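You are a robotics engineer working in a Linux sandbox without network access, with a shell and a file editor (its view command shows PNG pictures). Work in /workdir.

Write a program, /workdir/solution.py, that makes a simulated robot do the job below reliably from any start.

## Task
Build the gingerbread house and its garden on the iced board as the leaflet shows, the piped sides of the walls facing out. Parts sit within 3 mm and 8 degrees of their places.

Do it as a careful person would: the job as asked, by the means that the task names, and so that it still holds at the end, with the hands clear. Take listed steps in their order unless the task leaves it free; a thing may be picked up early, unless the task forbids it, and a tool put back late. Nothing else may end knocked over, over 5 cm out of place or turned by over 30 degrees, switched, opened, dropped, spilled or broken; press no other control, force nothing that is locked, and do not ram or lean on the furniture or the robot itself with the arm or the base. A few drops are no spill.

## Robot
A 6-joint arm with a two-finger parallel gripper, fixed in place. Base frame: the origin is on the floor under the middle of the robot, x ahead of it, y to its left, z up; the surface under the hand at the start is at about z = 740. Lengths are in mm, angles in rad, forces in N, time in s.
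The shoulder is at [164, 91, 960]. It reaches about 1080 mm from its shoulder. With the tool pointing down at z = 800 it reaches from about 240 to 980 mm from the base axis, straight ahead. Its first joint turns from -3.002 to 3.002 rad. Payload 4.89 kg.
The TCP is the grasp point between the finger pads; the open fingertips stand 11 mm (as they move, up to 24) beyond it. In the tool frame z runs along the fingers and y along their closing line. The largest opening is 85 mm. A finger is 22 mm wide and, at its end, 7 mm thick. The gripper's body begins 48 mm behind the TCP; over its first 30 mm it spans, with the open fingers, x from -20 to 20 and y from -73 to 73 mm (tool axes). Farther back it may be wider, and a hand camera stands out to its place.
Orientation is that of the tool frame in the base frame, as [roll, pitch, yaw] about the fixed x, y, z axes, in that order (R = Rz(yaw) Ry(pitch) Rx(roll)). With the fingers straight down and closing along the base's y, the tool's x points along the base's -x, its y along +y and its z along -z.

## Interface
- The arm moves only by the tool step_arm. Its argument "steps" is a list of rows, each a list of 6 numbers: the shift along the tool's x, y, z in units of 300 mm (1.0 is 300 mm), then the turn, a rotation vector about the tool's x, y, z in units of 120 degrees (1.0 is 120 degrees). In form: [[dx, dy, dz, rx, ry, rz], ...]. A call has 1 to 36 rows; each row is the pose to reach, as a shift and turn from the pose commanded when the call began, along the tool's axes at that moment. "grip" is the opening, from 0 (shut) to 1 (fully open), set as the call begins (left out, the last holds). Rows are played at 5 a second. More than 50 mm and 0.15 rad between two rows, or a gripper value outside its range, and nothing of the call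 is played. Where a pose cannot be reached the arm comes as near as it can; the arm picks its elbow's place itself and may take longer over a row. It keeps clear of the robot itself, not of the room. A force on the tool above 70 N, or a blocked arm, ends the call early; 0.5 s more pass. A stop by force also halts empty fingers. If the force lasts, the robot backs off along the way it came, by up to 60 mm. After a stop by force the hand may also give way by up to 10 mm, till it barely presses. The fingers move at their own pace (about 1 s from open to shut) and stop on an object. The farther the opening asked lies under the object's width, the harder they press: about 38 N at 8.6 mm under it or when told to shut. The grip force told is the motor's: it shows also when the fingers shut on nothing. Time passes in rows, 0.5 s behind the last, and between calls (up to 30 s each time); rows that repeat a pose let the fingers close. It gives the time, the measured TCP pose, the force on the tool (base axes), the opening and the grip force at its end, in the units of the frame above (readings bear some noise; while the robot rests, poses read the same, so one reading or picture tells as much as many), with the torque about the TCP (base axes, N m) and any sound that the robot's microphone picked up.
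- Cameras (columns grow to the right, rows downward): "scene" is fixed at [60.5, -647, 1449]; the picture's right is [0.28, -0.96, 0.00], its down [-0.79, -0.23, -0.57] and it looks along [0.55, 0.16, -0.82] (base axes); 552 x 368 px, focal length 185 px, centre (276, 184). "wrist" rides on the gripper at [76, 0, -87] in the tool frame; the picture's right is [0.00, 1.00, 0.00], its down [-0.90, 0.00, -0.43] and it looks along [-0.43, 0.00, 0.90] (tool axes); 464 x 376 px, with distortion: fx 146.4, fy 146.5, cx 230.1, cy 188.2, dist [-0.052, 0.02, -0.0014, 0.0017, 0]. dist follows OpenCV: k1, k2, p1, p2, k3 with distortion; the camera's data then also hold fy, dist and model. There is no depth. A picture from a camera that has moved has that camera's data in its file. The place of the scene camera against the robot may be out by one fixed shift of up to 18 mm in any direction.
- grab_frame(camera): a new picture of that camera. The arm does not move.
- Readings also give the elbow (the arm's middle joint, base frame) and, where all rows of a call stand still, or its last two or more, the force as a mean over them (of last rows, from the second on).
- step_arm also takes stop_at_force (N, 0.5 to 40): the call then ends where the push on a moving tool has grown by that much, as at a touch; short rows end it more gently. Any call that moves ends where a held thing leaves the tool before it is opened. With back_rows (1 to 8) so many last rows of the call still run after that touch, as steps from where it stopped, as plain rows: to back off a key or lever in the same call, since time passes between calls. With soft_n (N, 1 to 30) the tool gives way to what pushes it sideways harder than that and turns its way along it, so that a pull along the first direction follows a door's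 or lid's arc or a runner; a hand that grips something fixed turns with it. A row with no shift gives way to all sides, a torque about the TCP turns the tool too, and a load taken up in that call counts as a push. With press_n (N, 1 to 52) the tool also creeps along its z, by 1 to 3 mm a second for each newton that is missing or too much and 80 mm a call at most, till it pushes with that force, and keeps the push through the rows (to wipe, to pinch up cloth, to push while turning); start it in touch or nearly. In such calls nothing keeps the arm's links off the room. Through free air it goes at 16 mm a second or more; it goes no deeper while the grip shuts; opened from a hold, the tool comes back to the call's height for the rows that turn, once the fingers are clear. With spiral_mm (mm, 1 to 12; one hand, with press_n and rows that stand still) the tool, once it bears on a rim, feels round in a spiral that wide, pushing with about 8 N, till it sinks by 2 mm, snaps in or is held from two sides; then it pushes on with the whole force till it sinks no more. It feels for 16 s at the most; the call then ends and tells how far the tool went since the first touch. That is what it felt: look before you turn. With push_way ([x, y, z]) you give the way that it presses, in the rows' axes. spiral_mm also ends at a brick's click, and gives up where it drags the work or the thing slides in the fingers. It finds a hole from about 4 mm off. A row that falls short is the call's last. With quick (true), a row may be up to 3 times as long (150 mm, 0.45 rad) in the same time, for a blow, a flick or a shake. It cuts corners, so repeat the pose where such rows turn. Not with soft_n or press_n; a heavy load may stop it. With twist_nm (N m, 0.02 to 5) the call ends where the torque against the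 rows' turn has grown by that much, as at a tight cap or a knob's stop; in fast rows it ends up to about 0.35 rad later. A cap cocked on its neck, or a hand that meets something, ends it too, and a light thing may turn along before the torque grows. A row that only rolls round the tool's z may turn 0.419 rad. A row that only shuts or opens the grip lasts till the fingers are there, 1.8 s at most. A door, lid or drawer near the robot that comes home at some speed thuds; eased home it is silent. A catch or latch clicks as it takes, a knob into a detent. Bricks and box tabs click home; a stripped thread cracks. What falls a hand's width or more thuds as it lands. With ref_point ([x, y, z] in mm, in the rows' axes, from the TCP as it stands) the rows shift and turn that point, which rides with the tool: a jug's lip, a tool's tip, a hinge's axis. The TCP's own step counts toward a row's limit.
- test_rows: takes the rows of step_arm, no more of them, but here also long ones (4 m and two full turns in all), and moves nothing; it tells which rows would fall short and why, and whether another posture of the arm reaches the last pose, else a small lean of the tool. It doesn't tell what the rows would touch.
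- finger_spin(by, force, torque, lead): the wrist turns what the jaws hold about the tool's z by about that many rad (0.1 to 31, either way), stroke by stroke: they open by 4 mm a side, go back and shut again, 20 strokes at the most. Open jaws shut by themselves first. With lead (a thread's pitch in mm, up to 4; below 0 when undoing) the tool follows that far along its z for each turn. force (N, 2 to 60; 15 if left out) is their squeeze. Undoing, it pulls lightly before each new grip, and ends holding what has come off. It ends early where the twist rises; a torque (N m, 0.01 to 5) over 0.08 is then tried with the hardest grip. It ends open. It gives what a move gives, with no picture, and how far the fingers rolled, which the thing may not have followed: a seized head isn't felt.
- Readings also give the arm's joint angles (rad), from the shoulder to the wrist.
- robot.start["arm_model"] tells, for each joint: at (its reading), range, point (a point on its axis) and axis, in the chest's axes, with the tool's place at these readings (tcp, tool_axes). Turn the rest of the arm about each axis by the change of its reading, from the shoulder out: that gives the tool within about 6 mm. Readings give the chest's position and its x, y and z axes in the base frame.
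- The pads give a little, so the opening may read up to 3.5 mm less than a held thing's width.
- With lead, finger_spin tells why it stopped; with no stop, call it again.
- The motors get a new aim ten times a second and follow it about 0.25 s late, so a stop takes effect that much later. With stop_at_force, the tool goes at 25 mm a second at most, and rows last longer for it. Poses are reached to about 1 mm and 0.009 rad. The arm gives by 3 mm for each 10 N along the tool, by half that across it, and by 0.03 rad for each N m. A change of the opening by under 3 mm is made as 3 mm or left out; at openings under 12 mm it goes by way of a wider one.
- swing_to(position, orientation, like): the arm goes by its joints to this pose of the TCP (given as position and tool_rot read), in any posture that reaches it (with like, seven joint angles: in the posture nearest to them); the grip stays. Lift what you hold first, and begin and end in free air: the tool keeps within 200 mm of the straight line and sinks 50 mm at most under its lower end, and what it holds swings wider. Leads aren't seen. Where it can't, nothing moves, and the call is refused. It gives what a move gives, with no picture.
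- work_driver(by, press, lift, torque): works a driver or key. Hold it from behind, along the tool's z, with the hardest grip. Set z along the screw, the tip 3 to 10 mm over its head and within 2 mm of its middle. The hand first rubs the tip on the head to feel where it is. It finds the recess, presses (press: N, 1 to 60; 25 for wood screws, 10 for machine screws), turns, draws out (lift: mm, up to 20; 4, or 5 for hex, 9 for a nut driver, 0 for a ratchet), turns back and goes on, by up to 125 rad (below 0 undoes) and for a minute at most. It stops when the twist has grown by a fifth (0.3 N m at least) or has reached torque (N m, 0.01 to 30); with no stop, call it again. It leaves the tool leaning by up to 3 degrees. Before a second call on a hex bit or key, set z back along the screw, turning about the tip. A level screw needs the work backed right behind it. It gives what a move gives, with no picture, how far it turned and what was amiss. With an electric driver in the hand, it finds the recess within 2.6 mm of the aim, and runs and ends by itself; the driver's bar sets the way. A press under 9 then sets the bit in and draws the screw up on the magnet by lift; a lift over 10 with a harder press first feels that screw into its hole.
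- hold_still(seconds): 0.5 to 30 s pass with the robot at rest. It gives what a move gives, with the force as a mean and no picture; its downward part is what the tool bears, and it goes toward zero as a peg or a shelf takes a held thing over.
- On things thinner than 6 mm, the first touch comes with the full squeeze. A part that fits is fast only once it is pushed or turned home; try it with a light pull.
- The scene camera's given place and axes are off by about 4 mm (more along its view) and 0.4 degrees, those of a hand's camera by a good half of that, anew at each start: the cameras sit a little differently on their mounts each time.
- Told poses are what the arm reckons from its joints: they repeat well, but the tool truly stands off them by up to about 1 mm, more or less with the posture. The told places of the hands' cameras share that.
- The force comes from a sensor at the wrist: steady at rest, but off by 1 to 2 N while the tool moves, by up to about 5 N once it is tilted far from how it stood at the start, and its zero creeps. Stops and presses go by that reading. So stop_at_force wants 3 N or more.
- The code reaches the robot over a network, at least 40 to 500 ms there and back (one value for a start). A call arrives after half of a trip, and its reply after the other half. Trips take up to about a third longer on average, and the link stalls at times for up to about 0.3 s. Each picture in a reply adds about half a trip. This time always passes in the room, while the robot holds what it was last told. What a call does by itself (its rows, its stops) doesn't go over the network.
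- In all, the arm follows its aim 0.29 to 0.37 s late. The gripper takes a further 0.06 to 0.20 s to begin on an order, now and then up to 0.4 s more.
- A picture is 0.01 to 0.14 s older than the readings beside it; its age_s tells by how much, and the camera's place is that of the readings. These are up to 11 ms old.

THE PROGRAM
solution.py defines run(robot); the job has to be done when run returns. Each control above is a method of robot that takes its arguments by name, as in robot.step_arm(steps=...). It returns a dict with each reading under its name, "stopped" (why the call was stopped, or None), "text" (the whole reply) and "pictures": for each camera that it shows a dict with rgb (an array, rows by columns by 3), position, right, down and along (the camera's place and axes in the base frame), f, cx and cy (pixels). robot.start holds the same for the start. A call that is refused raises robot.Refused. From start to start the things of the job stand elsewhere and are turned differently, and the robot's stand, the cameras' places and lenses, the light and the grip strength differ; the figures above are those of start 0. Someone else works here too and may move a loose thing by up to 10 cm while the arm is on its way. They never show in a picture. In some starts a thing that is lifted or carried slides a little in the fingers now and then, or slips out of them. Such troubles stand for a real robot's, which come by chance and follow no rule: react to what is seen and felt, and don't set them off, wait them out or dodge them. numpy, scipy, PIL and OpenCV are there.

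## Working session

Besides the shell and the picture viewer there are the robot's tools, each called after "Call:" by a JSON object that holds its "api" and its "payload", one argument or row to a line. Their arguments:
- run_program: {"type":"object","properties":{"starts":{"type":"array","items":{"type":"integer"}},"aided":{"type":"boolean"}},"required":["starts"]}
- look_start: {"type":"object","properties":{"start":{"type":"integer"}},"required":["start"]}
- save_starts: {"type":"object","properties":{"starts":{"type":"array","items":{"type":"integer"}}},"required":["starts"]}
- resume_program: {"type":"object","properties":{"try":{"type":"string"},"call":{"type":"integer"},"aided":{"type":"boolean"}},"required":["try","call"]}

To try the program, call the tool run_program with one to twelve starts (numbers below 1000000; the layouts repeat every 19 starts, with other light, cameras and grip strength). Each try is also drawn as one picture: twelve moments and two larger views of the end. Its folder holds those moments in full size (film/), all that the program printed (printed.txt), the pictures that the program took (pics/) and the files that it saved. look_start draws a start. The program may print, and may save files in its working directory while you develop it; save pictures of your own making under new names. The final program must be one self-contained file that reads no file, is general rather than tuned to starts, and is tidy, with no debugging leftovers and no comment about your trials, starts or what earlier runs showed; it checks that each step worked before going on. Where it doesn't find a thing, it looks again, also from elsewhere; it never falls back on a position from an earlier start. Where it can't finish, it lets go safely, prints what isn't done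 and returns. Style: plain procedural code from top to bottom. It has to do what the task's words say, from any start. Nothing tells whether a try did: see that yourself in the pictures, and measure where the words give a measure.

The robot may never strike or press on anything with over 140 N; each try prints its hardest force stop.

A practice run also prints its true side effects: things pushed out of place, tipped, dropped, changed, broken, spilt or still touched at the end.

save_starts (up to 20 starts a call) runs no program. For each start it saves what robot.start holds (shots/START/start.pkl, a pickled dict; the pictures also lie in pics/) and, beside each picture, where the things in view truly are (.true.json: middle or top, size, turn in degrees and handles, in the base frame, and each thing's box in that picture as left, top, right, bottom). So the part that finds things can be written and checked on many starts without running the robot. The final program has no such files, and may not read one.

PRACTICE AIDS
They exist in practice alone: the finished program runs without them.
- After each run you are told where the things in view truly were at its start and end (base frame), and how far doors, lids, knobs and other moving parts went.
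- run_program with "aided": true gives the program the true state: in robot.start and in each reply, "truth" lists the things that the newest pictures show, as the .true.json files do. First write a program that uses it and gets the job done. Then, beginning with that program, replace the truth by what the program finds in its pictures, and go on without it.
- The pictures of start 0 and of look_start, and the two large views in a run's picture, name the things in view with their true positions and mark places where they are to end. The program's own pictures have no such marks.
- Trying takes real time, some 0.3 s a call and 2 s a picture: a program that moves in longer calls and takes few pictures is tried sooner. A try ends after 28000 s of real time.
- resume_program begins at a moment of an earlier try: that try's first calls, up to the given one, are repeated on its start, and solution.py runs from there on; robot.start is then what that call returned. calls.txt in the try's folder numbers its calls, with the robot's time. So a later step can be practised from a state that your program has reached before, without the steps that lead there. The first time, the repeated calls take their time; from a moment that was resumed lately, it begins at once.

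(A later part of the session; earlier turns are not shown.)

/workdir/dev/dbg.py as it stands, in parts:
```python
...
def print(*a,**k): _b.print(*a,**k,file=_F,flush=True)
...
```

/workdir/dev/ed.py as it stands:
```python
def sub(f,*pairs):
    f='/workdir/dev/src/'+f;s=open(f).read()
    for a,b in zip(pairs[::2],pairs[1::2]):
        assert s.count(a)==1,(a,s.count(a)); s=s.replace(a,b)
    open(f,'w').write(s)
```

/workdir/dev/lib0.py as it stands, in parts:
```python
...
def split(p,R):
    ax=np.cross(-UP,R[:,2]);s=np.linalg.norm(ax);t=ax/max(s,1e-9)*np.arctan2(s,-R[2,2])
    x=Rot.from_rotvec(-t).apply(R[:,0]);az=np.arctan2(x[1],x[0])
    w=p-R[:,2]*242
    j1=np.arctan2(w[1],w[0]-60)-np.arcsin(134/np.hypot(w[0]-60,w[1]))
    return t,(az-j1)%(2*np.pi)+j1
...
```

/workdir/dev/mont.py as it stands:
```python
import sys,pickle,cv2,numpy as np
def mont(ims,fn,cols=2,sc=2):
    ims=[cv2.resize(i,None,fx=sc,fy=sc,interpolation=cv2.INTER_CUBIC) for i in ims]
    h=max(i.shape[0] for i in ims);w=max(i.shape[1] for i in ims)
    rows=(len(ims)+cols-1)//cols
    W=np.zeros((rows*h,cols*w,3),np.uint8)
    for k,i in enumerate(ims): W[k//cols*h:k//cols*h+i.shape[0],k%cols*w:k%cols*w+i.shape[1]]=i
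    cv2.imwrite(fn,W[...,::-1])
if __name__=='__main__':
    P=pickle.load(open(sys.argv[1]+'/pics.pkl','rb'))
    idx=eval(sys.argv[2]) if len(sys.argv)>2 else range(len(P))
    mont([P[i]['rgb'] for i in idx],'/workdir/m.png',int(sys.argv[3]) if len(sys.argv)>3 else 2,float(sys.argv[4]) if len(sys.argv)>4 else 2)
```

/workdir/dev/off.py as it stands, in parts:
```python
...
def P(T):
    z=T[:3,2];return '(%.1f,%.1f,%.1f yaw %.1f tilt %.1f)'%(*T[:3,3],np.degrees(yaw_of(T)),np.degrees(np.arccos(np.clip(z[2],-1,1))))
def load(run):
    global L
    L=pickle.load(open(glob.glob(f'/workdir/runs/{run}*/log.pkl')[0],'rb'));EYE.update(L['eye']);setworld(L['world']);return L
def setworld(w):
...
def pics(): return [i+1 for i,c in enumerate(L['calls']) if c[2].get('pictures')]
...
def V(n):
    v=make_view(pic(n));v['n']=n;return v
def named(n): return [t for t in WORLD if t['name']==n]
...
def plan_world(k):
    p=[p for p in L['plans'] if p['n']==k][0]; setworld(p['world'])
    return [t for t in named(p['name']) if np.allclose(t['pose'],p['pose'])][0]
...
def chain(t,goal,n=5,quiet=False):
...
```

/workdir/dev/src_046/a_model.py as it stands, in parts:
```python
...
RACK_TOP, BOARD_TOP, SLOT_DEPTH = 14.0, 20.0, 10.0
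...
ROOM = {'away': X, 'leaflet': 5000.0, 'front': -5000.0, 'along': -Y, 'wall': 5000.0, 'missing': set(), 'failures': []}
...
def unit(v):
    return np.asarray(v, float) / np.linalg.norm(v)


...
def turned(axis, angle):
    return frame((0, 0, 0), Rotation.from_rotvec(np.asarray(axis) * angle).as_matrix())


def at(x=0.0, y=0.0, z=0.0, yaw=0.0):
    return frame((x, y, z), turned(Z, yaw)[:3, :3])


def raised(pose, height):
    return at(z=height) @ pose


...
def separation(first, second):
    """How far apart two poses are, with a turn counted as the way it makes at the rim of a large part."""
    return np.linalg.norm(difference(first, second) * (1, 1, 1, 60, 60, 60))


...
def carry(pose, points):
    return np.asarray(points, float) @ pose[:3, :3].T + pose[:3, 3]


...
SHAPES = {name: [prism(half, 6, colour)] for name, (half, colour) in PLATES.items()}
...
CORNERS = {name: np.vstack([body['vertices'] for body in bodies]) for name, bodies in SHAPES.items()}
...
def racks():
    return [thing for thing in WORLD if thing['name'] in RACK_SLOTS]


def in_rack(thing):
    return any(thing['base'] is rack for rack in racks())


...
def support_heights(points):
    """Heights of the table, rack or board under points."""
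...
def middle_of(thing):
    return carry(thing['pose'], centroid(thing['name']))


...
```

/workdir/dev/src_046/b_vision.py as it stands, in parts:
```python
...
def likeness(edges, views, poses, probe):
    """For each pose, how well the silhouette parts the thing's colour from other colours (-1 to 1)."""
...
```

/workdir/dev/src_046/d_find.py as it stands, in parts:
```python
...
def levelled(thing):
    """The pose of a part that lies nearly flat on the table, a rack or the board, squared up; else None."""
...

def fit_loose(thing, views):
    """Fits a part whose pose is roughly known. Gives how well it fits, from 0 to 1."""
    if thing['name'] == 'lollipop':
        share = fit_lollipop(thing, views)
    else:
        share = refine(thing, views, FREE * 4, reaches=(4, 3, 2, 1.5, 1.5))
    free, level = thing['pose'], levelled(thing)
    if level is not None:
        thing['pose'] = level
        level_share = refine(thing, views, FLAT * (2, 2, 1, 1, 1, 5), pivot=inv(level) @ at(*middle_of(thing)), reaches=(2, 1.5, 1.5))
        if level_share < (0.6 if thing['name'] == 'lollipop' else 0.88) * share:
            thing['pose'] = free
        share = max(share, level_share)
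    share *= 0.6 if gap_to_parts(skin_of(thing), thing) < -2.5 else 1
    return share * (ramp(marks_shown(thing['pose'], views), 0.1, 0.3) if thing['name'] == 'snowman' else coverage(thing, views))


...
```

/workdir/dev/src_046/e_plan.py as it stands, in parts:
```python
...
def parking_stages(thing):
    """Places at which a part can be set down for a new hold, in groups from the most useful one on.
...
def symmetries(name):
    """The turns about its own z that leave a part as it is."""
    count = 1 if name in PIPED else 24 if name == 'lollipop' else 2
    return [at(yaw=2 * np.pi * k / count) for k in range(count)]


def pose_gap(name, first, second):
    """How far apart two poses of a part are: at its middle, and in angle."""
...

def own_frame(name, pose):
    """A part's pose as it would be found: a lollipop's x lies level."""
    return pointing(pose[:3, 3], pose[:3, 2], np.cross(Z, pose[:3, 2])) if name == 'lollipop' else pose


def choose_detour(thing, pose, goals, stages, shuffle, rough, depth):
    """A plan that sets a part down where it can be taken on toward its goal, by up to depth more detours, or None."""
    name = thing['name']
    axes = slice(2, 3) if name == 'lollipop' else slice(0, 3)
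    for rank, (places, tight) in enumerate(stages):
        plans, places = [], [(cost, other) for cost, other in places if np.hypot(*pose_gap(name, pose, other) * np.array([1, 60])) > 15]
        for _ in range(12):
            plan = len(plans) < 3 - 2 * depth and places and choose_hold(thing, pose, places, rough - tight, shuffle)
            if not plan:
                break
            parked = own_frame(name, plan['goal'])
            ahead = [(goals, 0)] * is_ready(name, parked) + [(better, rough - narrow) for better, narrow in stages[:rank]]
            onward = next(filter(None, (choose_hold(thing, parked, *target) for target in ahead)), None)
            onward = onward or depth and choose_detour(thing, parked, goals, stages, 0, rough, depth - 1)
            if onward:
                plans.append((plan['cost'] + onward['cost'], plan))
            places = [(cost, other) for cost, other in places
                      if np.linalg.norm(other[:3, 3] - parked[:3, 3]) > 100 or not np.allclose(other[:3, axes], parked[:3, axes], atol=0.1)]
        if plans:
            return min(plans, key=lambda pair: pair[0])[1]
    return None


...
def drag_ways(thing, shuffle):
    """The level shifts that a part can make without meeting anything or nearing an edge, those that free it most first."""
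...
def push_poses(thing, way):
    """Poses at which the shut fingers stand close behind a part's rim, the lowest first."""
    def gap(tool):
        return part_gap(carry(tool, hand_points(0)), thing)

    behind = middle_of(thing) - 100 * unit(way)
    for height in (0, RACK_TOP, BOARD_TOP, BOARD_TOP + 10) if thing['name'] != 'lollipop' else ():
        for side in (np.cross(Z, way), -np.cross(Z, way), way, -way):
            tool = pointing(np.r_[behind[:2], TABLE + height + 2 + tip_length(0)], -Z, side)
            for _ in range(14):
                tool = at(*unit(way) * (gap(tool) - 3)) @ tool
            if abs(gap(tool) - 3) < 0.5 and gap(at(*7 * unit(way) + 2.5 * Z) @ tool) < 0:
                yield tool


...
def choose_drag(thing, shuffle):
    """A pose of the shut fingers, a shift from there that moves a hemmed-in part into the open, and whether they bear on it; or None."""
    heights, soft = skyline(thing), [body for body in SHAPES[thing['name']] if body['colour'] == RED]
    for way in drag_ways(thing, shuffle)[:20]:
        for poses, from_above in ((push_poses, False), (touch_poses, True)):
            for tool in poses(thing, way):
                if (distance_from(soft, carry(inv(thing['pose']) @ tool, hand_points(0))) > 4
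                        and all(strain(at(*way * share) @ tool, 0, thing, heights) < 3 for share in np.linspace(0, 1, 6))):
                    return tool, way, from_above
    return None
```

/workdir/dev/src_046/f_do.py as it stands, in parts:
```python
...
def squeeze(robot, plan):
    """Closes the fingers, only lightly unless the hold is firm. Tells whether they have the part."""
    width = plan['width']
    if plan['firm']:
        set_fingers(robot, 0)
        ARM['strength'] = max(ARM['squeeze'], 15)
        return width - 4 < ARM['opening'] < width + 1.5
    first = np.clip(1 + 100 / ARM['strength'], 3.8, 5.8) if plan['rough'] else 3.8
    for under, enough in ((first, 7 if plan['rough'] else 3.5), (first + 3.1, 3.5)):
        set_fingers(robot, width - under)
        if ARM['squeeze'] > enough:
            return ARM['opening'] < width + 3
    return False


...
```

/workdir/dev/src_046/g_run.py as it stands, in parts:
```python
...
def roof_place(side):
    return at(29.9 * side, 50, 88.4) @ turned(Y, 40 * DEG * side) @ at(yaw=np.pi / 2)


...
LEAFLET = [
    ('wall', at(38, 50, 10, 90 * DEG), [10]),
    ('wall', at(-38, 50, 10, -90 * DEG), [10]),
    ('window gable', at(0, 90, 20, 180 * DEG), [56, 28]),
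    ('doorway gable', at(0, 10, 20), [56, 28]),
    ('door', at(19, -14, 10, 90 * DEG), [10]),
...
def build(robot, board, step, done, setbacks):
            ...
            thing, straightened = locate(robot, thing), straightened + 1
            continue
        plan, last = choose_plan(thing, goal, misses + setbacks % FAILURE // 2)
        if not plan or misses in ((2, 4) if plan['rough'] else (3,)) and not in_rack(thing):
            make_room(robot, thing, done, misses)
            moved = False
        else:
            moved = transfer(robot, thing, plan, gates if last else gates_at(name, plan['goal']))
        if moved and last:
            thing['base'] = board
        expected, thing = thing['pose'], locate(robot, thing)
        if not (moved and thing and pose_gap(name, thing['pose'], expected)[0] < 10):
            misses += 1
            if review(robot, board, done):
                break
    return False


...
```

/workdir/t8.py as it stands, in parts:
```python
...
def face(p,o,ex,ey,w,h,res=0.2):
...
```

View /workdir/m.png

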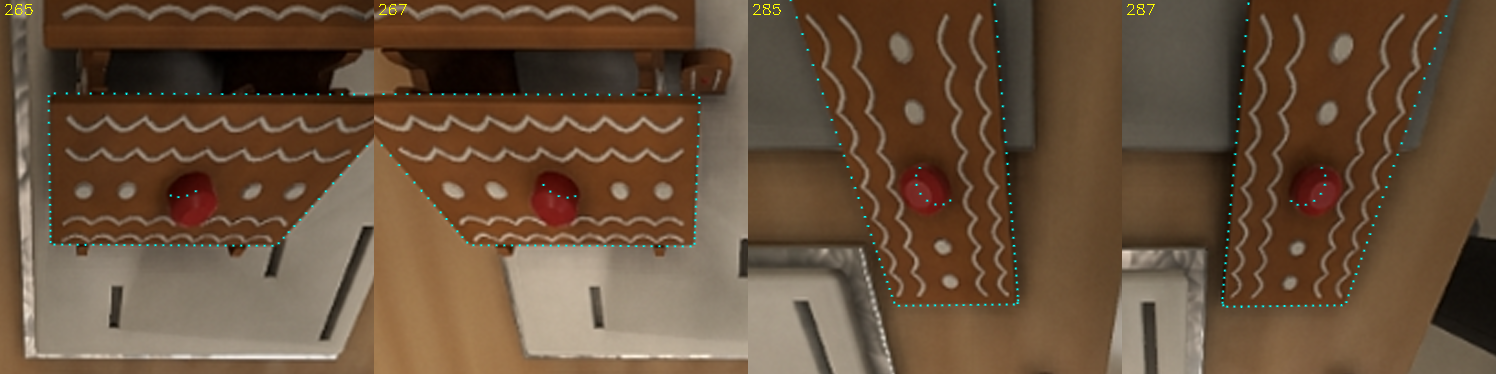

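```bash
cd /workdir && cat > /tmp/e.py <<'EOF'
exec(open('dev/ed.py').read())
sub('d_find.py','''def fit_loose(thing, views):''','''def face_by_gumdrop(roof, views):
    """Turns the pose of a roof over, if the gumdrop shows on its other face."""
    poses = np.array([roof['pose'], roof['pose'] @ at(z=6) @ turned(X, np.pi)])
    roof['pose'] = poses[(likeness(SHAPES['roof'][1]['edges'], views, poses, 3) + (0.1, 0)).argmax()]


def fit_loose(thing, views):''',
'''    free, level = thing['pose'], levelled(thing)
''','''    if thing['name'] == 'roof':
        face_by_gumdrop(thing, views)
    free, level = thing['pose'], levelled(thing)
''',
"(0.6 if thing['name'] == 'lollipop' else 0.88)","(0.6 if thing['name'] in ('lollipop', 'roof') else 0.88)")
sub('f_do.py',"5.8) if plan['rough'] else 3.8","5.8)")
sub('e_plan.py','''def own_frame(name, pose):
    """A part's pose as it would be found: a lollipop's x lies level."""
''','''def own_frame(name, pose):
    """A part's pose as it would be found after it was let go: sunk onto what is under it, and a lollipop's x level."""
    corners = carry(pose, CORNERS[name])
    pose = raised(pose, -max(0, (corners[:, 2] - support_heights(corners)).min()))
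''',
'''    behind = middle_of(thing) - 100 * unit(way)
    for height in (0, RACK_TOP, BOARD_TOP, BOARD_TOP + 10) if thing['name'] != 'lollipop' else ():
''','''    behind = middle_of(thing) - 100 * unit(way)
    for height in (0, RACK_TOP, BOARD_TOP, BOARD_TOP + 10):
''',
'''    for way in drag_ways(thing, shuffle)[:20]:
        for poses, from_above in ((push_poses, False), (touch_poses, True)):
''','''    means = [(push_poses, False), (touch_poses, True)]
    if thing['name'] == 'lollipop':
        # A push would send it rolling if it lies, and it must not be pressed if it stands on its head.
        means = means[:1] if thing['pose'][2, 2] < -0.8 else means[1:]
    for way in drag_ways(thing, shuffle)[:20]:
        for poses, from_above in means:
''')
sub('g_run.py','''    for _ in range(14):
        if not thing or misses > 5:''','''    for count in range(14):
        if not thing or misses > 5:''',
'''        if moved and last:
            thing['base'] = board
''','''        if moved and last:
            thing['base'] = board
        elif moved and count > 1:
            # Detours are going round in a circle if this one comes up again.
            ROOM['failures'].append(plan['goal'] @ plan['hand'])
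''')
EOF
python /tmp/e.py; cat > /tmp/t.py <<'EOF'
exec(open('dev/off.py').read())
for r in sorted(glob.glob('runs/04[0-6]*/log.pkl')):
    r=r.split('/')[1]; load(r); out=[]
    for p in L.get('plans',[]):
        if p['name']!='roof': continue
        ks=[k for k in pics() if p['n']-4<k<=p['n']]
        vs=[V(k) for k in ks]
        if not vs: continue
        poses=np.array([p['pose'],p['pose']@at(z=6)@turned(X,np.pi)])
        a,b=likeness(SHAPES['roof'][1]['edges'],vs,poses,3)
        if a<b+.15 or a<.4: out.append('%d t%.0f %.2f/%.2f'%(p['n'],np.degrees(np.arccos(np.clip(p['pose'][2,2],-1,1))),a,b))
    if out: print(r,out)
load('046_start310')
for n in (211,232,253,274):
    t=plan_world(n); board=named('board')[0]; print(n,P(t['pose'])); ROOM['failures'].clear(); chain(t,board['pose']@roof_place(1 if abs((board['pose']@roof_place(1))[0,3]-483)<5 else -1),5)
load('046_start321'); t=plan_world(423); print(P(t['pose']))
for s in (0,1,2):
    d=choose_drag(t,s); print(d and (P(d[0]),d[1],d[2]))
EOF
time python /tmp/t.py
```

```text
042_start269 ['246 t152 0.00/0.00', '267 t152 0.00/0.00', '288 t152 0.00/0.00', '309 t152 0.00/0.00', '330 t152 0.00/0.00', '351 t152 0.00/0.00', '380 t152 0.00/0.00', '401 t152 0.00/0.00', '422 t151 0.00/0.00', '455 t151 0.00/0.00', '476 t152 0.00/0.00', '497 t152 0.00/0.00']
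043_start269 ['8 t152 0.00/0.00', '29 t152 0.00/0.00', '50 t152 0.00/0.00', '71 t152 0.03/0.00', '93 t152 0.05/0.00', '116 t152 0.06/0.00']
044_start269 ['8 t152 0.00/0.00', '29 t152 0.00/0.00', '54 t180 0.00/0.00', '75 t89 0.27/-0.07']
046_start310 ['211 t176 0.00/0.00', '232 t179 0.00/0.00', '253 t179 0.00/0.00', '274 t179 0.00/0.00', '293 t180 0.00/0.00', '312 t179 0.00/0.00', '331 t179 0.00/0.00', '352 t179 0.00/0.00', '387 t145 0.00/-0.01', '415 t145 0.00/0.00', '495 t152 0.00/0.00', '532 t151 0.00/0.00', '553 t180 0.00/0.00', '573 t90 0.34/-0.06']
046_start315 ['267 t139 0.18/0.90', '287 t169 0.28/0.64', '357 t9 0.00/0.00']
211 (344.5,-491.1,764.2 yaw -75.6 tilt 175.9)
  2s False cost 10.5 w 66 tips [-5.   0.   4.8] appr [0. 0. 1.] lean 4->0 goal (162.8,-723.7,764.0 yaw 47.4 tilt 180.0)
  8s False cost 8.5 w 66 tips [0.  0.  4.8] appr [0. 0. 1.] lean 0->0 goal (856.0,-15.1,764.0 yaw 54.1 tilt 180.0)
  13s False cost 8.5 w 66 tips [0.  0.  4.8] appr [0. 0. 1.] lean 0->0 goal (162.8,-723.7,764.0 yaw 47.4 tilt 180.0)
  7s False cost 8.5 w 66 tips [0.  0.  4.8] appr [0. 0. 1.] lean 0->0 goal (856.0,-15.1,764.0 yaw 54.1 tilt 180.0)
  13s False cost 8.5 w 66 tips [0.  0.  4.8] appr [0. 0. 1.] lean 0->0 goal (162.8,-723.7,764.0 yaw 47.4 tilt 180.0)
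232 (162.0,-723.6,761.5 yaw -132.5 tilt 179.0)
  9s False cost 8.6 w 66 tips [0.  0.  4.8] appr [0. 0. 1.] lean 1->0 goal (856.0,-15.1,764.0 yaw -125.9 tilt 180.0)
  13s False cost 8.5 w 66 tips [0.  0.  4.8] appr [0. 0. 1.] lean 0->0 goal (161.6,-723.2,764.0 yaw -132.8 tilt 180.0)
  8s False cost 8.5 w 66 tips [0.  0.  4.8] appr [0. 0. 1.] lean 0->0 goal (856.0,-15.1,764.0 yaw -125.9 tilt 180.0)
  13s False cost 8.5 w 66 tips [0.  0.  4.8] appr [0. 0. 1.] lean 0->0 goal (161.6,-723.2,764.0 yaw -132.8 tilt 180.0)
  7s False cost 8.5 w 66 tips [0.  0.  4.8] appr [0. 0. 1.] lean 0->0 goal (856.0,-15.1,764.0 yaw -125.9 tilt 180.0)
253 (855.2,-15.1,761.3 yaw 54.4 tilt 179.4)
  14s False cost 8.6 w 66 tips [0.  0.  4.8] appr [0. 0. 1.] lean 1->0 goal (161.6,-723.2,764.0 yaw 47.2 tilt 180.0)
  8s False cost 8.5 w 66 tips [0.  0.  4.8] appr [0. 0. 1.] lean 0->0 goal (855.2,-14.8,764.0 yaw 54.4 tilt 180.0)
  13s False cost 8.5 w 66 tips [0.  0.  4.8] appr [0. 0. 1.] lean 0->0 goal (161.6,-723.2,764.0 yaw 47.2 tilt 180.0)
  8s False cost 8.5 w 66 tips [0.  0.  4.8] appr [0. 0. 1.] lean 0->0 goal (855.2,-14.8,764.0 yaw 54.4 tilt 180.0)
  12s False cost 8.5 w 66 tips [0.  0.  4.8] appr [0. 0. 1.] lean 0->0 goal (161.6,-723.2,764.0 yaw 47.2 tilt 180.0)
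274 (161.2,-723.1,761.3 yaw 47.4 tilt 179.3)
  8s False cost 8.6 w 66 tips [0.  0.  4.8] appr [0. 0. 1.] lean 1->0 goal (855.2,-14.8,764.0 yaw 54.4 tilt 180.0)
  13s False cost 8.5 w 66 tips [0.  0.  4.8] appr [0. 0. 1.] lean 0->0 goal (161.2,-722.9,764.0 yaw 47.1 tilt 180.0)
  8s False cost 8.5 w 66 tips [0.  0.  4.8] appr [0. 0. 1.] lean 0->0 goal (855.2,-14.8,764.0 yaw 54.4 tilt 180.0)
  13s False cost 8.5 w 66 tips [0.  0.  4.8] appr [0. 0. 1.] lean 0->0 goal (161.2,-722.9,764.0 yaw 47.1 tilt 180.0)
  9s False cost 8.5 w 66 tips [0.  0.  4.8] appr [0. 0. 1.] lean 0->0 goal (855.2,-14.8,764.0 yaw 54.4 tilt 180.0)
(522.5,-387.2,746.7 yaw -65.9 tilt 179.9)
('(517.6,-405.6,786.2 yaw 165.0 tilt 180.0)', array([ 7.76, 28.98,  0.  ]), False)
('(513.0,-403.7,786.2 yaw 150.0 tilt 180.0)', array([15.  , 25.98,  0.  ]), False)
('(513.0,-403.7,786.2 yaw 150.0 tilt 180.0)', array([15.  , 25.98,  0.  ]), False)
real	3m32.670s
user	3m30.913s
sys	0m1.839s
```

```bash
cd /workdir && cat > /tmp/t.py <<'EOF'
exec(open('dev/off.py').read())
load('046_start310')
t=plan_world(253); board=named('board')[0]; goal=board['pose']@roof_place(1 if abs((board['pose']@roof_place(1))[0,3]-483)<5 else -1)
print([ (x['name'],P(x['pose'])) for x in racks()], [P(x['pose']) for x in named('roof')])
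_c=choose_hold
def choose_hold(thing,pose,places,rough,shuffle=0.):
    r=_c(thing,pose,places,rough,shuffle)
    if r or len(places)>2: print('   from',P(pose),len(places),'rough',rough,'->',r and (round(r['cost'],1),r['width'],P(r['goal'])))
    return r
goals=[(0,goal@s) for s in symmetries('roof')]; stages=parking_stages(t); print([len(s[0]) for s in stages])
for d in (0,1):
    print('depth',d); p=choose_detour(t,t['pose'],goals,stages,0,1,d)
EOF
python /tmp/t.py 2>&1 | grep -v "> None" | head -70
```

```text
[('grey rack', '(194.2,-555.7,740.0 yaw -132.8 tilt 0.0)'), ('blue rack', '(697.6,-80.3,740.0 yaw -125.6 tilt 0.0)')] ['(641.5,44.8,754.0 yaw -178.5 tilt 0.0)', '(855.2,-15.1,761.3 yaw 54.4 tilt 179.4)']
[18, 16, 14]
depth 0
   from (855.2,-15.1,761.3 yaw 54.4 tilt 179.4) 16 rough 1 -> (np.float64(9.1), np.float64(66.0), '(771.9,-65.8,802.0 yaw 117.0 tilt 90.0)')
   from (855.2,-15.1,761.3 yaw 54.4 tilt 179.4) 14 rough 1 -> (np.float64(9.2), np.float64(66.0), '(771.9,-65.8,802.0 yaw -63.0 tilt 90.0)')
   from (855.2,-15.1,761.3 yaw 54.4 tilt 179.4) 12 rough 1 -> (np.float64(11.7), np.float64(66.0), '(242.3,-668.5,802.0 yaw 137.8 tilt 90.0)')
   from (855.2,-15.1,761.3 yaw 54.4 tilt 179.4) 10 rough 1 -> (np.float64(11.9), np.float64(66.0), '(242.3,-668.5,802.0 yaw -42.2 tilt 90.0)')
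   from (855.2,-15.1,761.3 yaw 54.4 tilt 179.4) 8 rough 1 -> (np.float64(11.9), np.float64(66.0), '(199.3,-635.4,802.0 yaw -42.2 tilt 90.0)')
   from (855.2,-15.1,761.3 yaw 54.4 tilt 179.4) 10 rough 1 -> (np.float64(8.6), np.float64(66.0), '(161.6,-723.2,764.0 yaw 47.2 tilt 180.0)')
   from (161.6,-723.2,761.0 yaw 47.2 tilt 180.0) 16 rough 1 -> (np.float64(9.3), np.float64(66.0), '(817.8,-104.8,802.0 yaw 117.0 tilt 90.0)')
   from (855.2,-15.1,761.3 yaw 54.4 tilt 179.4) 8 rough 1 -> (np.float64(8.6), np.float64(66.0), '(161.6,-723.2,764.0 yaw -132.8 tilt 180.0)')
   from (161.6,-723.2,761.0 yaw -132.8 tilt 180.0) 16 rough 1 -> (np.float64(9.3), np.float64(66.0), '(817.8,-104.8,802.0 yaw -63.0 tilt 90.0)')
   from (855.2,-15.1,761.3 yaw 54.4 tilt 179.4) 6 rough 1 -> (np.float64(11.0), np.float64(66.0), '(215.8,-378.0,771.0 yaw 47.2 tilt 180.0)')
   from (215.8,-378.0,761.0 yaw 47.2 tilt 180.0) 16 rough 1 -> (np.float64(8.9), np.float64(66.0), '(817.8,-104.8,802.0 yaw 117.0 tilt 90.0)')
depth 1
   from (855.2,-15.1,761.3 yaw 54.4 tilt 179.4) 16 rough 1 -> (np.float64(9.1), np.float64(66.0), '(771.9,-65.8,802.0 yaw 117.0 tilt 90.0)')
   from (771.9,-65.8,802.0 yaw 117.0 tilt 90.0) 14 rough 1 -> (np.float64(5.8), np.float64(66.0), '(817.8,-104.8,802.0 yaw 117.0 tilt 90.0)')
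   from (771.9,-65.8,802.0 yaw 117.0 tilt 90.0) 13 rough 1 -> (np.float64(8.5), np.float64(66.0), '(242.3,-668.5,802.0 yaw 137.8 tilt 90.0)')
   from (771.9,-65.8,802.0 yaw 117.0 tilt 90.0) 11 rough 1 -> (np.float64(8.6), np.float64(66.0), '(246.7,-672.6,802.0 yaw 137.8 tilt 90.0)')
   from (246.7,-672.6,802.0 yaw 137.8 tilt 90.0) 2 rough 0 -> (np.float64(19.2), 18, '(483.4,-419.1,828.4 yaw -44.9 tilt 40.0)')
   from (771.9,-65.8,802.0 yaw 117.0 tilt 90.0) 9 rough 1 -> (np.float64(9.1), np.float64(66.0), '(776.8,-69.3,802.0 yaw 117.0 tilt 90.0)')
   from (776.8,-69.3,802.0 yaw 117.0 tilt 90.0) 2 rough 0 -> (np.float64(19.3), 18, '(483.4,-419.1,828.4 yaw -44.9 tilt 40.0)')
```

```bash
cd /workdir && cat > /tmp/e.py <<'EOF'
exec(open('dev/ed.py').read())
sub('e_plan.py','''    """A plan that sets a part down where it can be taken on toward its goal, by up to depth more detours, or None."""
    name = thing['name']
''','''    """A plan that sets a part down where it can be taken on toward its goal, by up to depth more detours, or None.

    Getting on to a stage counts only if that is a better one than any the part can be taken to at once.
    """
    name, reached = thing['name'], len(stages)
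''','''            parked = own_frame(name, plan['goal'])
''','''            parked, reached = own_frame(name, plan['goal']), min(reached, rank)
''',"in stages[:rank]]","in stages[:reached]]")
EOF
python /tmp/e.py; nproc; cat > dev/t_chain.py <<'EOF'
"""re-plans every logged detour to the end"""
exec(open('dev/off.py').read())
from multiprocessing import Pool
def one(r):
    load(r); out=[]; seen=[]
    for p in L.get('plans',[]):
        if p['plan'] is None: continue
        setworld(p['world']); board=named('board')[0]
        goals=[board['pose']@pl for n,pl,_ in LEAFLET if n==p['name']]
        if any(pose_gap(p['name'],p['plan']['goal'],g)[0]<5 for g in goals): continue
        t=[t for t in named(p['name']) if np.allclose(t['pose'],p['pose'])]
        if not t or in_rack(t[0]) or any(n==p['name'] and separation(q,p['pose'])<10 for n,q in seen): continue
        t=t[0]; seen.append((p['name'],p['pose']))
        free=[g for g in goals if all(pose_gap(p['name'],o['pose'],g)[0]>5 for o in named(p['name']) if o is not t)]
        if not free: continue
        ROOM['failures'].clear(); t0=time.time(); d,ch=chain(t,free[0],6,True)
        out.append((r,p['n'],p['name'],bool(d),len(ch),ch[-1] is None,round(time.time()-t0)))
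    return out
runs=[r.split('/')[1] for r in sorted(glob.glob('runs/04[0-6]*/log.pkl'))]
with Pool(int(os.environ.get('J',4))) as pool: res=[x for o in pool.map(one,runs,1) for x in o]
from collections import Counter
print(len(res),'chains; done',sum(x[3] for x in res),Counter((x[2][:5],x[4]) for x in res if x[3]))
for x in res:
    if not x[3] or x[4]>3 or x[6]>40: print(x)
EOF
time OMP_NUM_THREADS=1 OPENBLAS_NUM_THREADS=1 J=$(nproc) timeout 570 python dev/t_chain.py
```

```text
2
real	9m30.010s
user	0m0.546s
sys	0m0.080s
```

```bash
cd /workdir && pkill -f t_chain; python - <<'EOF'
s=open('dev/t_chain.py').read()
s=s.replace("round(time.time()-t0)))\n","round(time.time()-t0))); print(out[-1],flush=True)\n").replace("'runs/04[0-6]*/log.pkl'))]","'runs/04[256]*/log.pkl'))][::-1]")
open('dev/t_chain.py','w').write(s)
EOF
(OMP_NUM_THREADS=1 OPENBLAS_NUM_THREADS=1 J=2 nohup python dev/t_chain.py > /tmp/chain.txt 2>&1 &) ; sleep 420; cat /tmp/chain.txt | awk '{print}' | tr -d "'()" | cut -c1-70 | column -c 220
```

```text
bash: column: command not found
```

```bash
cd /workdir && cat /tmp/chain.txt | tr -d "'()" | sed 's/_start/_/' | paste - - - | cut -c1-200; ps aux | grep -c "t_chain"
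```

```text
046_322, 401, lollipop, True, 2, False, 8	046_321, 440, lollipop, True, 2, False, 9	046_319, 409, lollipop, True, 2, False, 12
046_315, 267, roof, True, 3, False, 16	046_313, 526, lollipop, True, 2, False, 9	046_312, 200, chimney, True, 2, False, 2
046_315, 287, roof, True, 2, False, 14	046_315, 568, lollipop, True, 2, False, 8	046_310, 211, roof, True, 4, False, 30
046_307, 391, lollipop, True, 2, False, 18	046_305, 423, lollipop, True, 2, False, 6	045_296, 106, wall, True, 2, False, 2
045_296, 289, doorway gable, True, 2, False, 1	045_296, 337, wall, True, 4, False, 8	046_310, 232, roof, True, 3, False, 25
045_296, 359, wall, True, 3, False, 6	045_296, 381, wall, True, 2, False, 1	045_296, 423, wall, True, 2, False, 0
045_296, 468, doorway gable, True, 2, False, 0	045_296, 624, pointed tree, True, 2, False, 4	045_296, 677, pointed tree, True, 3, False, 7
045_296, 698, pointed tree, True, 2, False, 4	046_310, 253, roof, True, 3, False, 23	045_296, 776, pointed tree, True, 3, False, 7
045_296, 799, pointed tree, True, 2, False, 4	045_296, 861, pointed tree, True, 2, False, 3	045_296, 941, pointed tree, True, 3, False, 5
045_296, 1030, forked tree, True, 2, False, 0	045_296, 1107, snowman, True, 3, False, 7	045_296, 1131, snowman, True, 2, False, 1
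045_296, 1184, snowman, True, 3, False, 5	045_291, 128, window gable, True, 2, False, 0	046_310, 274, roof, True, 3, False, 30
045_291, 262, door, True, 3, False, 5	045_291, 282, door, True, 2, False, 3	045_291, 320, door, True, 2, False, 3
045_291, 466, ridge, True, 3, False, 7	046_310, 495, roof, True, 3, False, 22	045_291, 488, ridge, True, 2, False, 4
045_291, 543, chimney, True, 2, False, 2	045_291, 673, pointed tree, True, 3, False, 6	045_291, 711, pointed tree, True, 3, False, 7
045_291, 733, pointed tree, True, 2, False, 5	046_310, 532, roof, True, 3, False, 22	045_291, 831, pointed tree, True, 2, False, 5
045_291, 1191, pointed tree, True, 3, False, 7	045_289, 122, window gable, True, 2, False, 0	045_289, 198, doorway gable, True, 3, False, 1
045_289, 218, doorway gable, True, 2, False, 0	045_289, 453, pointed tree, True, 2, False, 3	045_289, 576, snowman, True, 2, False, 0
045_286, 130, window gable, True, 2, False, 0	045_286, 206, doorway gable, True, 2, False, 0	046_310, 553, roof, True, 2, False, 17
046_310, 674, chimney, True, 2, False, 2	045_286, 371, ridge, True, 2, False, 6	042_274, 192, door, True, 3, False, 7
045_286, 688, man, True, 3, False, 6	045_286, 708, man, True, 2, False, 1	042_274, 214, door, True, 2, False, 4
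042_274, 371, chimney, True, 2, False, 1	042_274, 501, pointed tree, True, 2, False, 4	045_286, 972, lollipop, True, 2, False, 6
045_286, 1096, fence, True, 2, False, 1	042_271, 459, man, True, 2, False, 1	042_274, 646, lollipop, True, 2, False, 8
042_269, 110, wall, True, 2, False, 1	042_271, 535, lollipop, True, 2, False, 9	042_266, 127, window gable, True, 2, False, 0
042_266, 202, doorway gable, True, 2, False, 0	042_266, 237, doorway gable, True, 4, False, 4	042_269, 705, pointed tree, True, 3, False, 9
042_266, 380, doorway gable, True, 3, False, 2	042_266, 419, doorway gable, True, 2, False, 1	042_269, 729, pointed tree, True, 3, False, 9
042_266, 555, ridge, True, 2, False, 8	042_269, 757, lollipop, True, 2, False, 19	042_269, 836, pointed tree, True, 3, False, 8
042_269, 880, pointed tree, True, 3, False, 8	042_269, 1019, snowman, True, 3, False, 2	042_269, 1044, snowman, True, 2, False, 0
81 chains; done 81 Counter{lolli, 2: 11, point, 3: 10, point, 2: 8, roof, 3: 6, doorw, 2: 6, chimn, 2: 4, wall, 2: 4, windo, 2: 4, snowm, 3: 3, snowm, 2: 3, door, 2: 3, ridge, 2: 3, roof, 2: 2, door, 
042_266, 237, doorway gable, True, 4, False, 4		
1
```

View /workdir/runs/046_start310/film.png

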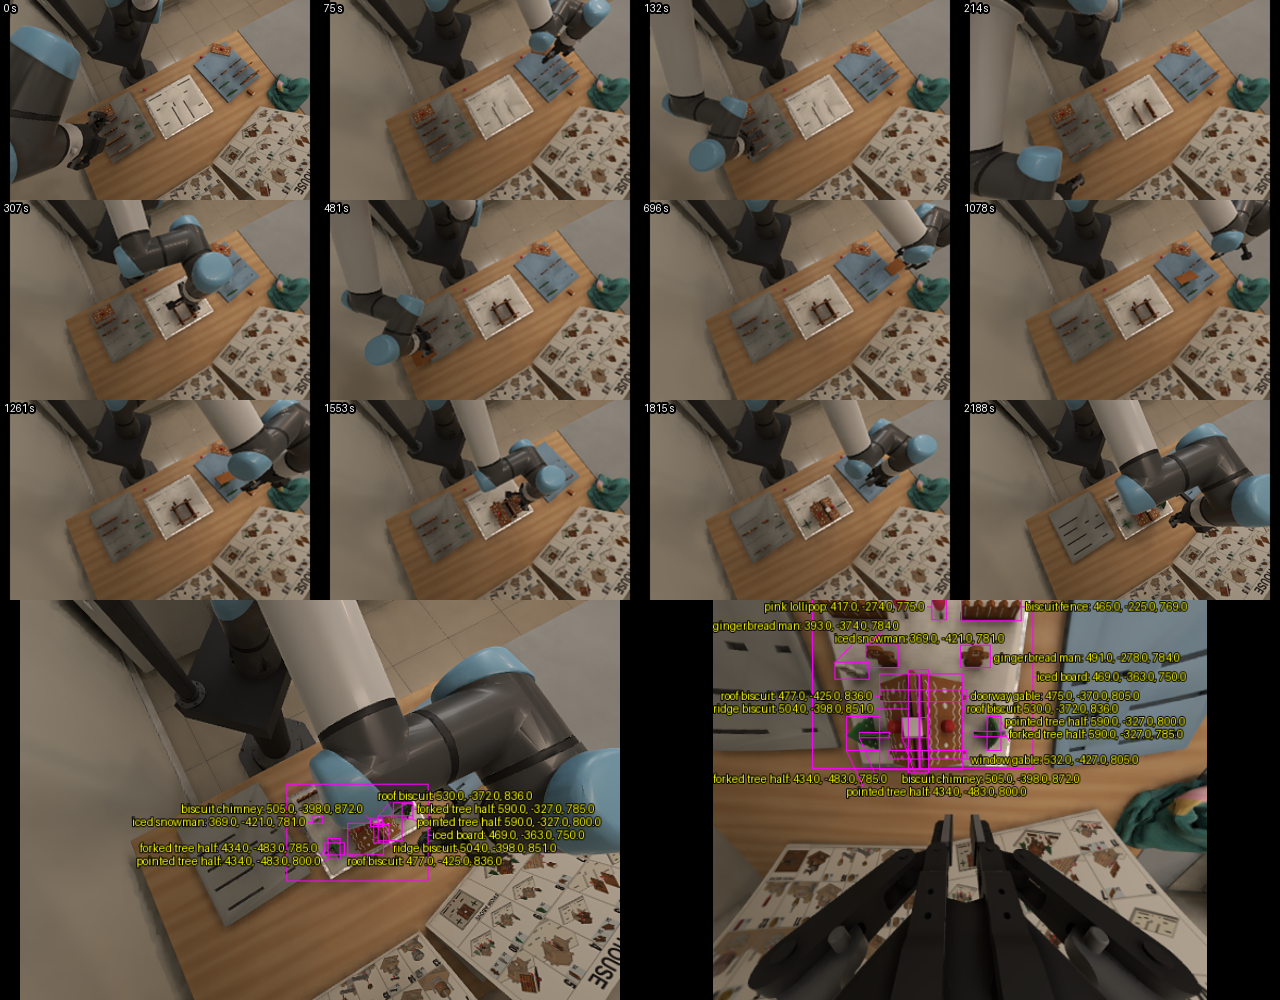

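```bash
cd /workdir && sed -n 1,28p dev/src/a_model.py; sed -n 1,24p dev/dbg.py; sed -n 72,90p dev/dbg.py; cat mk.sh; ls runs/046_start310/film
```

```text
"""Builds the gingerbread house and its garden from the parts in the two racks.

Lengths are in mm, angles in rad, poses are 4 x 4 matrices in the base frame.
A plate's own frame lies in the middle of its foot, z up, the piped side toward -y.
That of the chimney lies in its middle, that of a lollipop in its ball.
"""
from functools import lru_cache

import cv2
import numpy as np
from scipy.ndimage import gaussian_filter1d
from scipy.spatial.transform import Rotation

X, Y, Z = np.eye(3)
DEG = np.pi / 180
TABLE = 740.0
RACK_TOP, BOARD_TOP, SLOT_DEPTH = 14.0, 20.0, 10.0
RANDOM = np.random.default_rng(1)
WORLD = []
ROOM = {'away': X, 'leaflet': 5000.0, 'front': -5000.0, 'along': -Y, 'wall': 5000.0, 'missing': set(), 'failures': []}
inv = np.linalg.inv


# ---------------------------------------------------------------- poses

def unit(v):
    return np.asarray(v, float) / np.linalg.norm(v)



# ======== development wrapper
import pickle as _pk, time as _tm, traceback as _tb, builtins as _b
_LOG={'calls':[],'fits':[],'plans':[],'marks':[]}
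_EV=[]
np.set_printoptions(precision=2,suppress=True,linewidth=170)
_F=open('log.txt','w')
def print(*a,**k): _b.print(*a,**k,file=_F,flush=True)
def _p(T):
    z=T[:3,2];return '(%.1f,%.1f,%.1f yaw %.1f tilt %.1f)'%(*T[:3,3],np.degrees(yaw_of(T)),np.degrees(np.arccos(np.clip(z[2],-1,1))))
def _w(): return [(t['name'],t['pose'],t['base'] and t['base']['name']) for t in WORLD]
def _n(): return _LOG.get('n',0)
class _Rec:
    def __init__(s,r): s.r=r;s.start=r.start;s.Refused=r.Refused;s.n=0
    def __getattr__(s,k):
        def f(**kw):
            if s.n==globals().get('_CAP'): s.n+=1; raise Failed('cap')
            r=getattr(s.r,k)(**kw);s.n+=1
            q={a:b for a,b in r.items() if a!='pictures'}
            if r.get('pictures'):
                q['pictures']={c:{**p,'rgb':cv2.imencode('.png',p['rgb'])[1]} for c,p in r['pictures'].items()}
                for p in r['pictures'].values(): p['n']=s.n
            _LOG['calls'].append((k,kw,q,ARM.get('aim'),_w() if r.get('pictures') else None));_LOG['n']=s.n
_run=run
def run(robot):
    t0=_tm.time();rec=_Rec(robot)
    _LOG['start']=robot.start
    try: _run(rec)
    except Exception: print(_tb.format_exc());_ev('EXCEPTION')
    _LOG['world']=_w();_LOG['eye']=EYE
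    _pk.dump(_LOG,open('log.pkl','wb'))
    print('EVENTS',' '.join(_EV))
    _b.print(' '.join(_EV)[-300:],'|',open('log.txt').read().split('\n')[-3][:100])
    _b.print('calls',rec.n,'real %.0f'%(_tm.time()-t0),'cpu %.0f'%_tm.process_time())
#!/bin/bash
# usage: mk.sh [extra.py]  -> development build of solution.py
cd /workdir; cat dev/src/[a-z]_*.py $1 dev/dbg.py > solution.py; python -c "import ast;ast.parse(open('solution.py').read())"
00_0s.png
01_75s.png
02_132s.png
03_214s.png
04_307s.png
05_481s.png
06_696s.png
07_1078s.png
08_1261s.png
09_1553s.png
10_1815s.png
11_2188s.png
```

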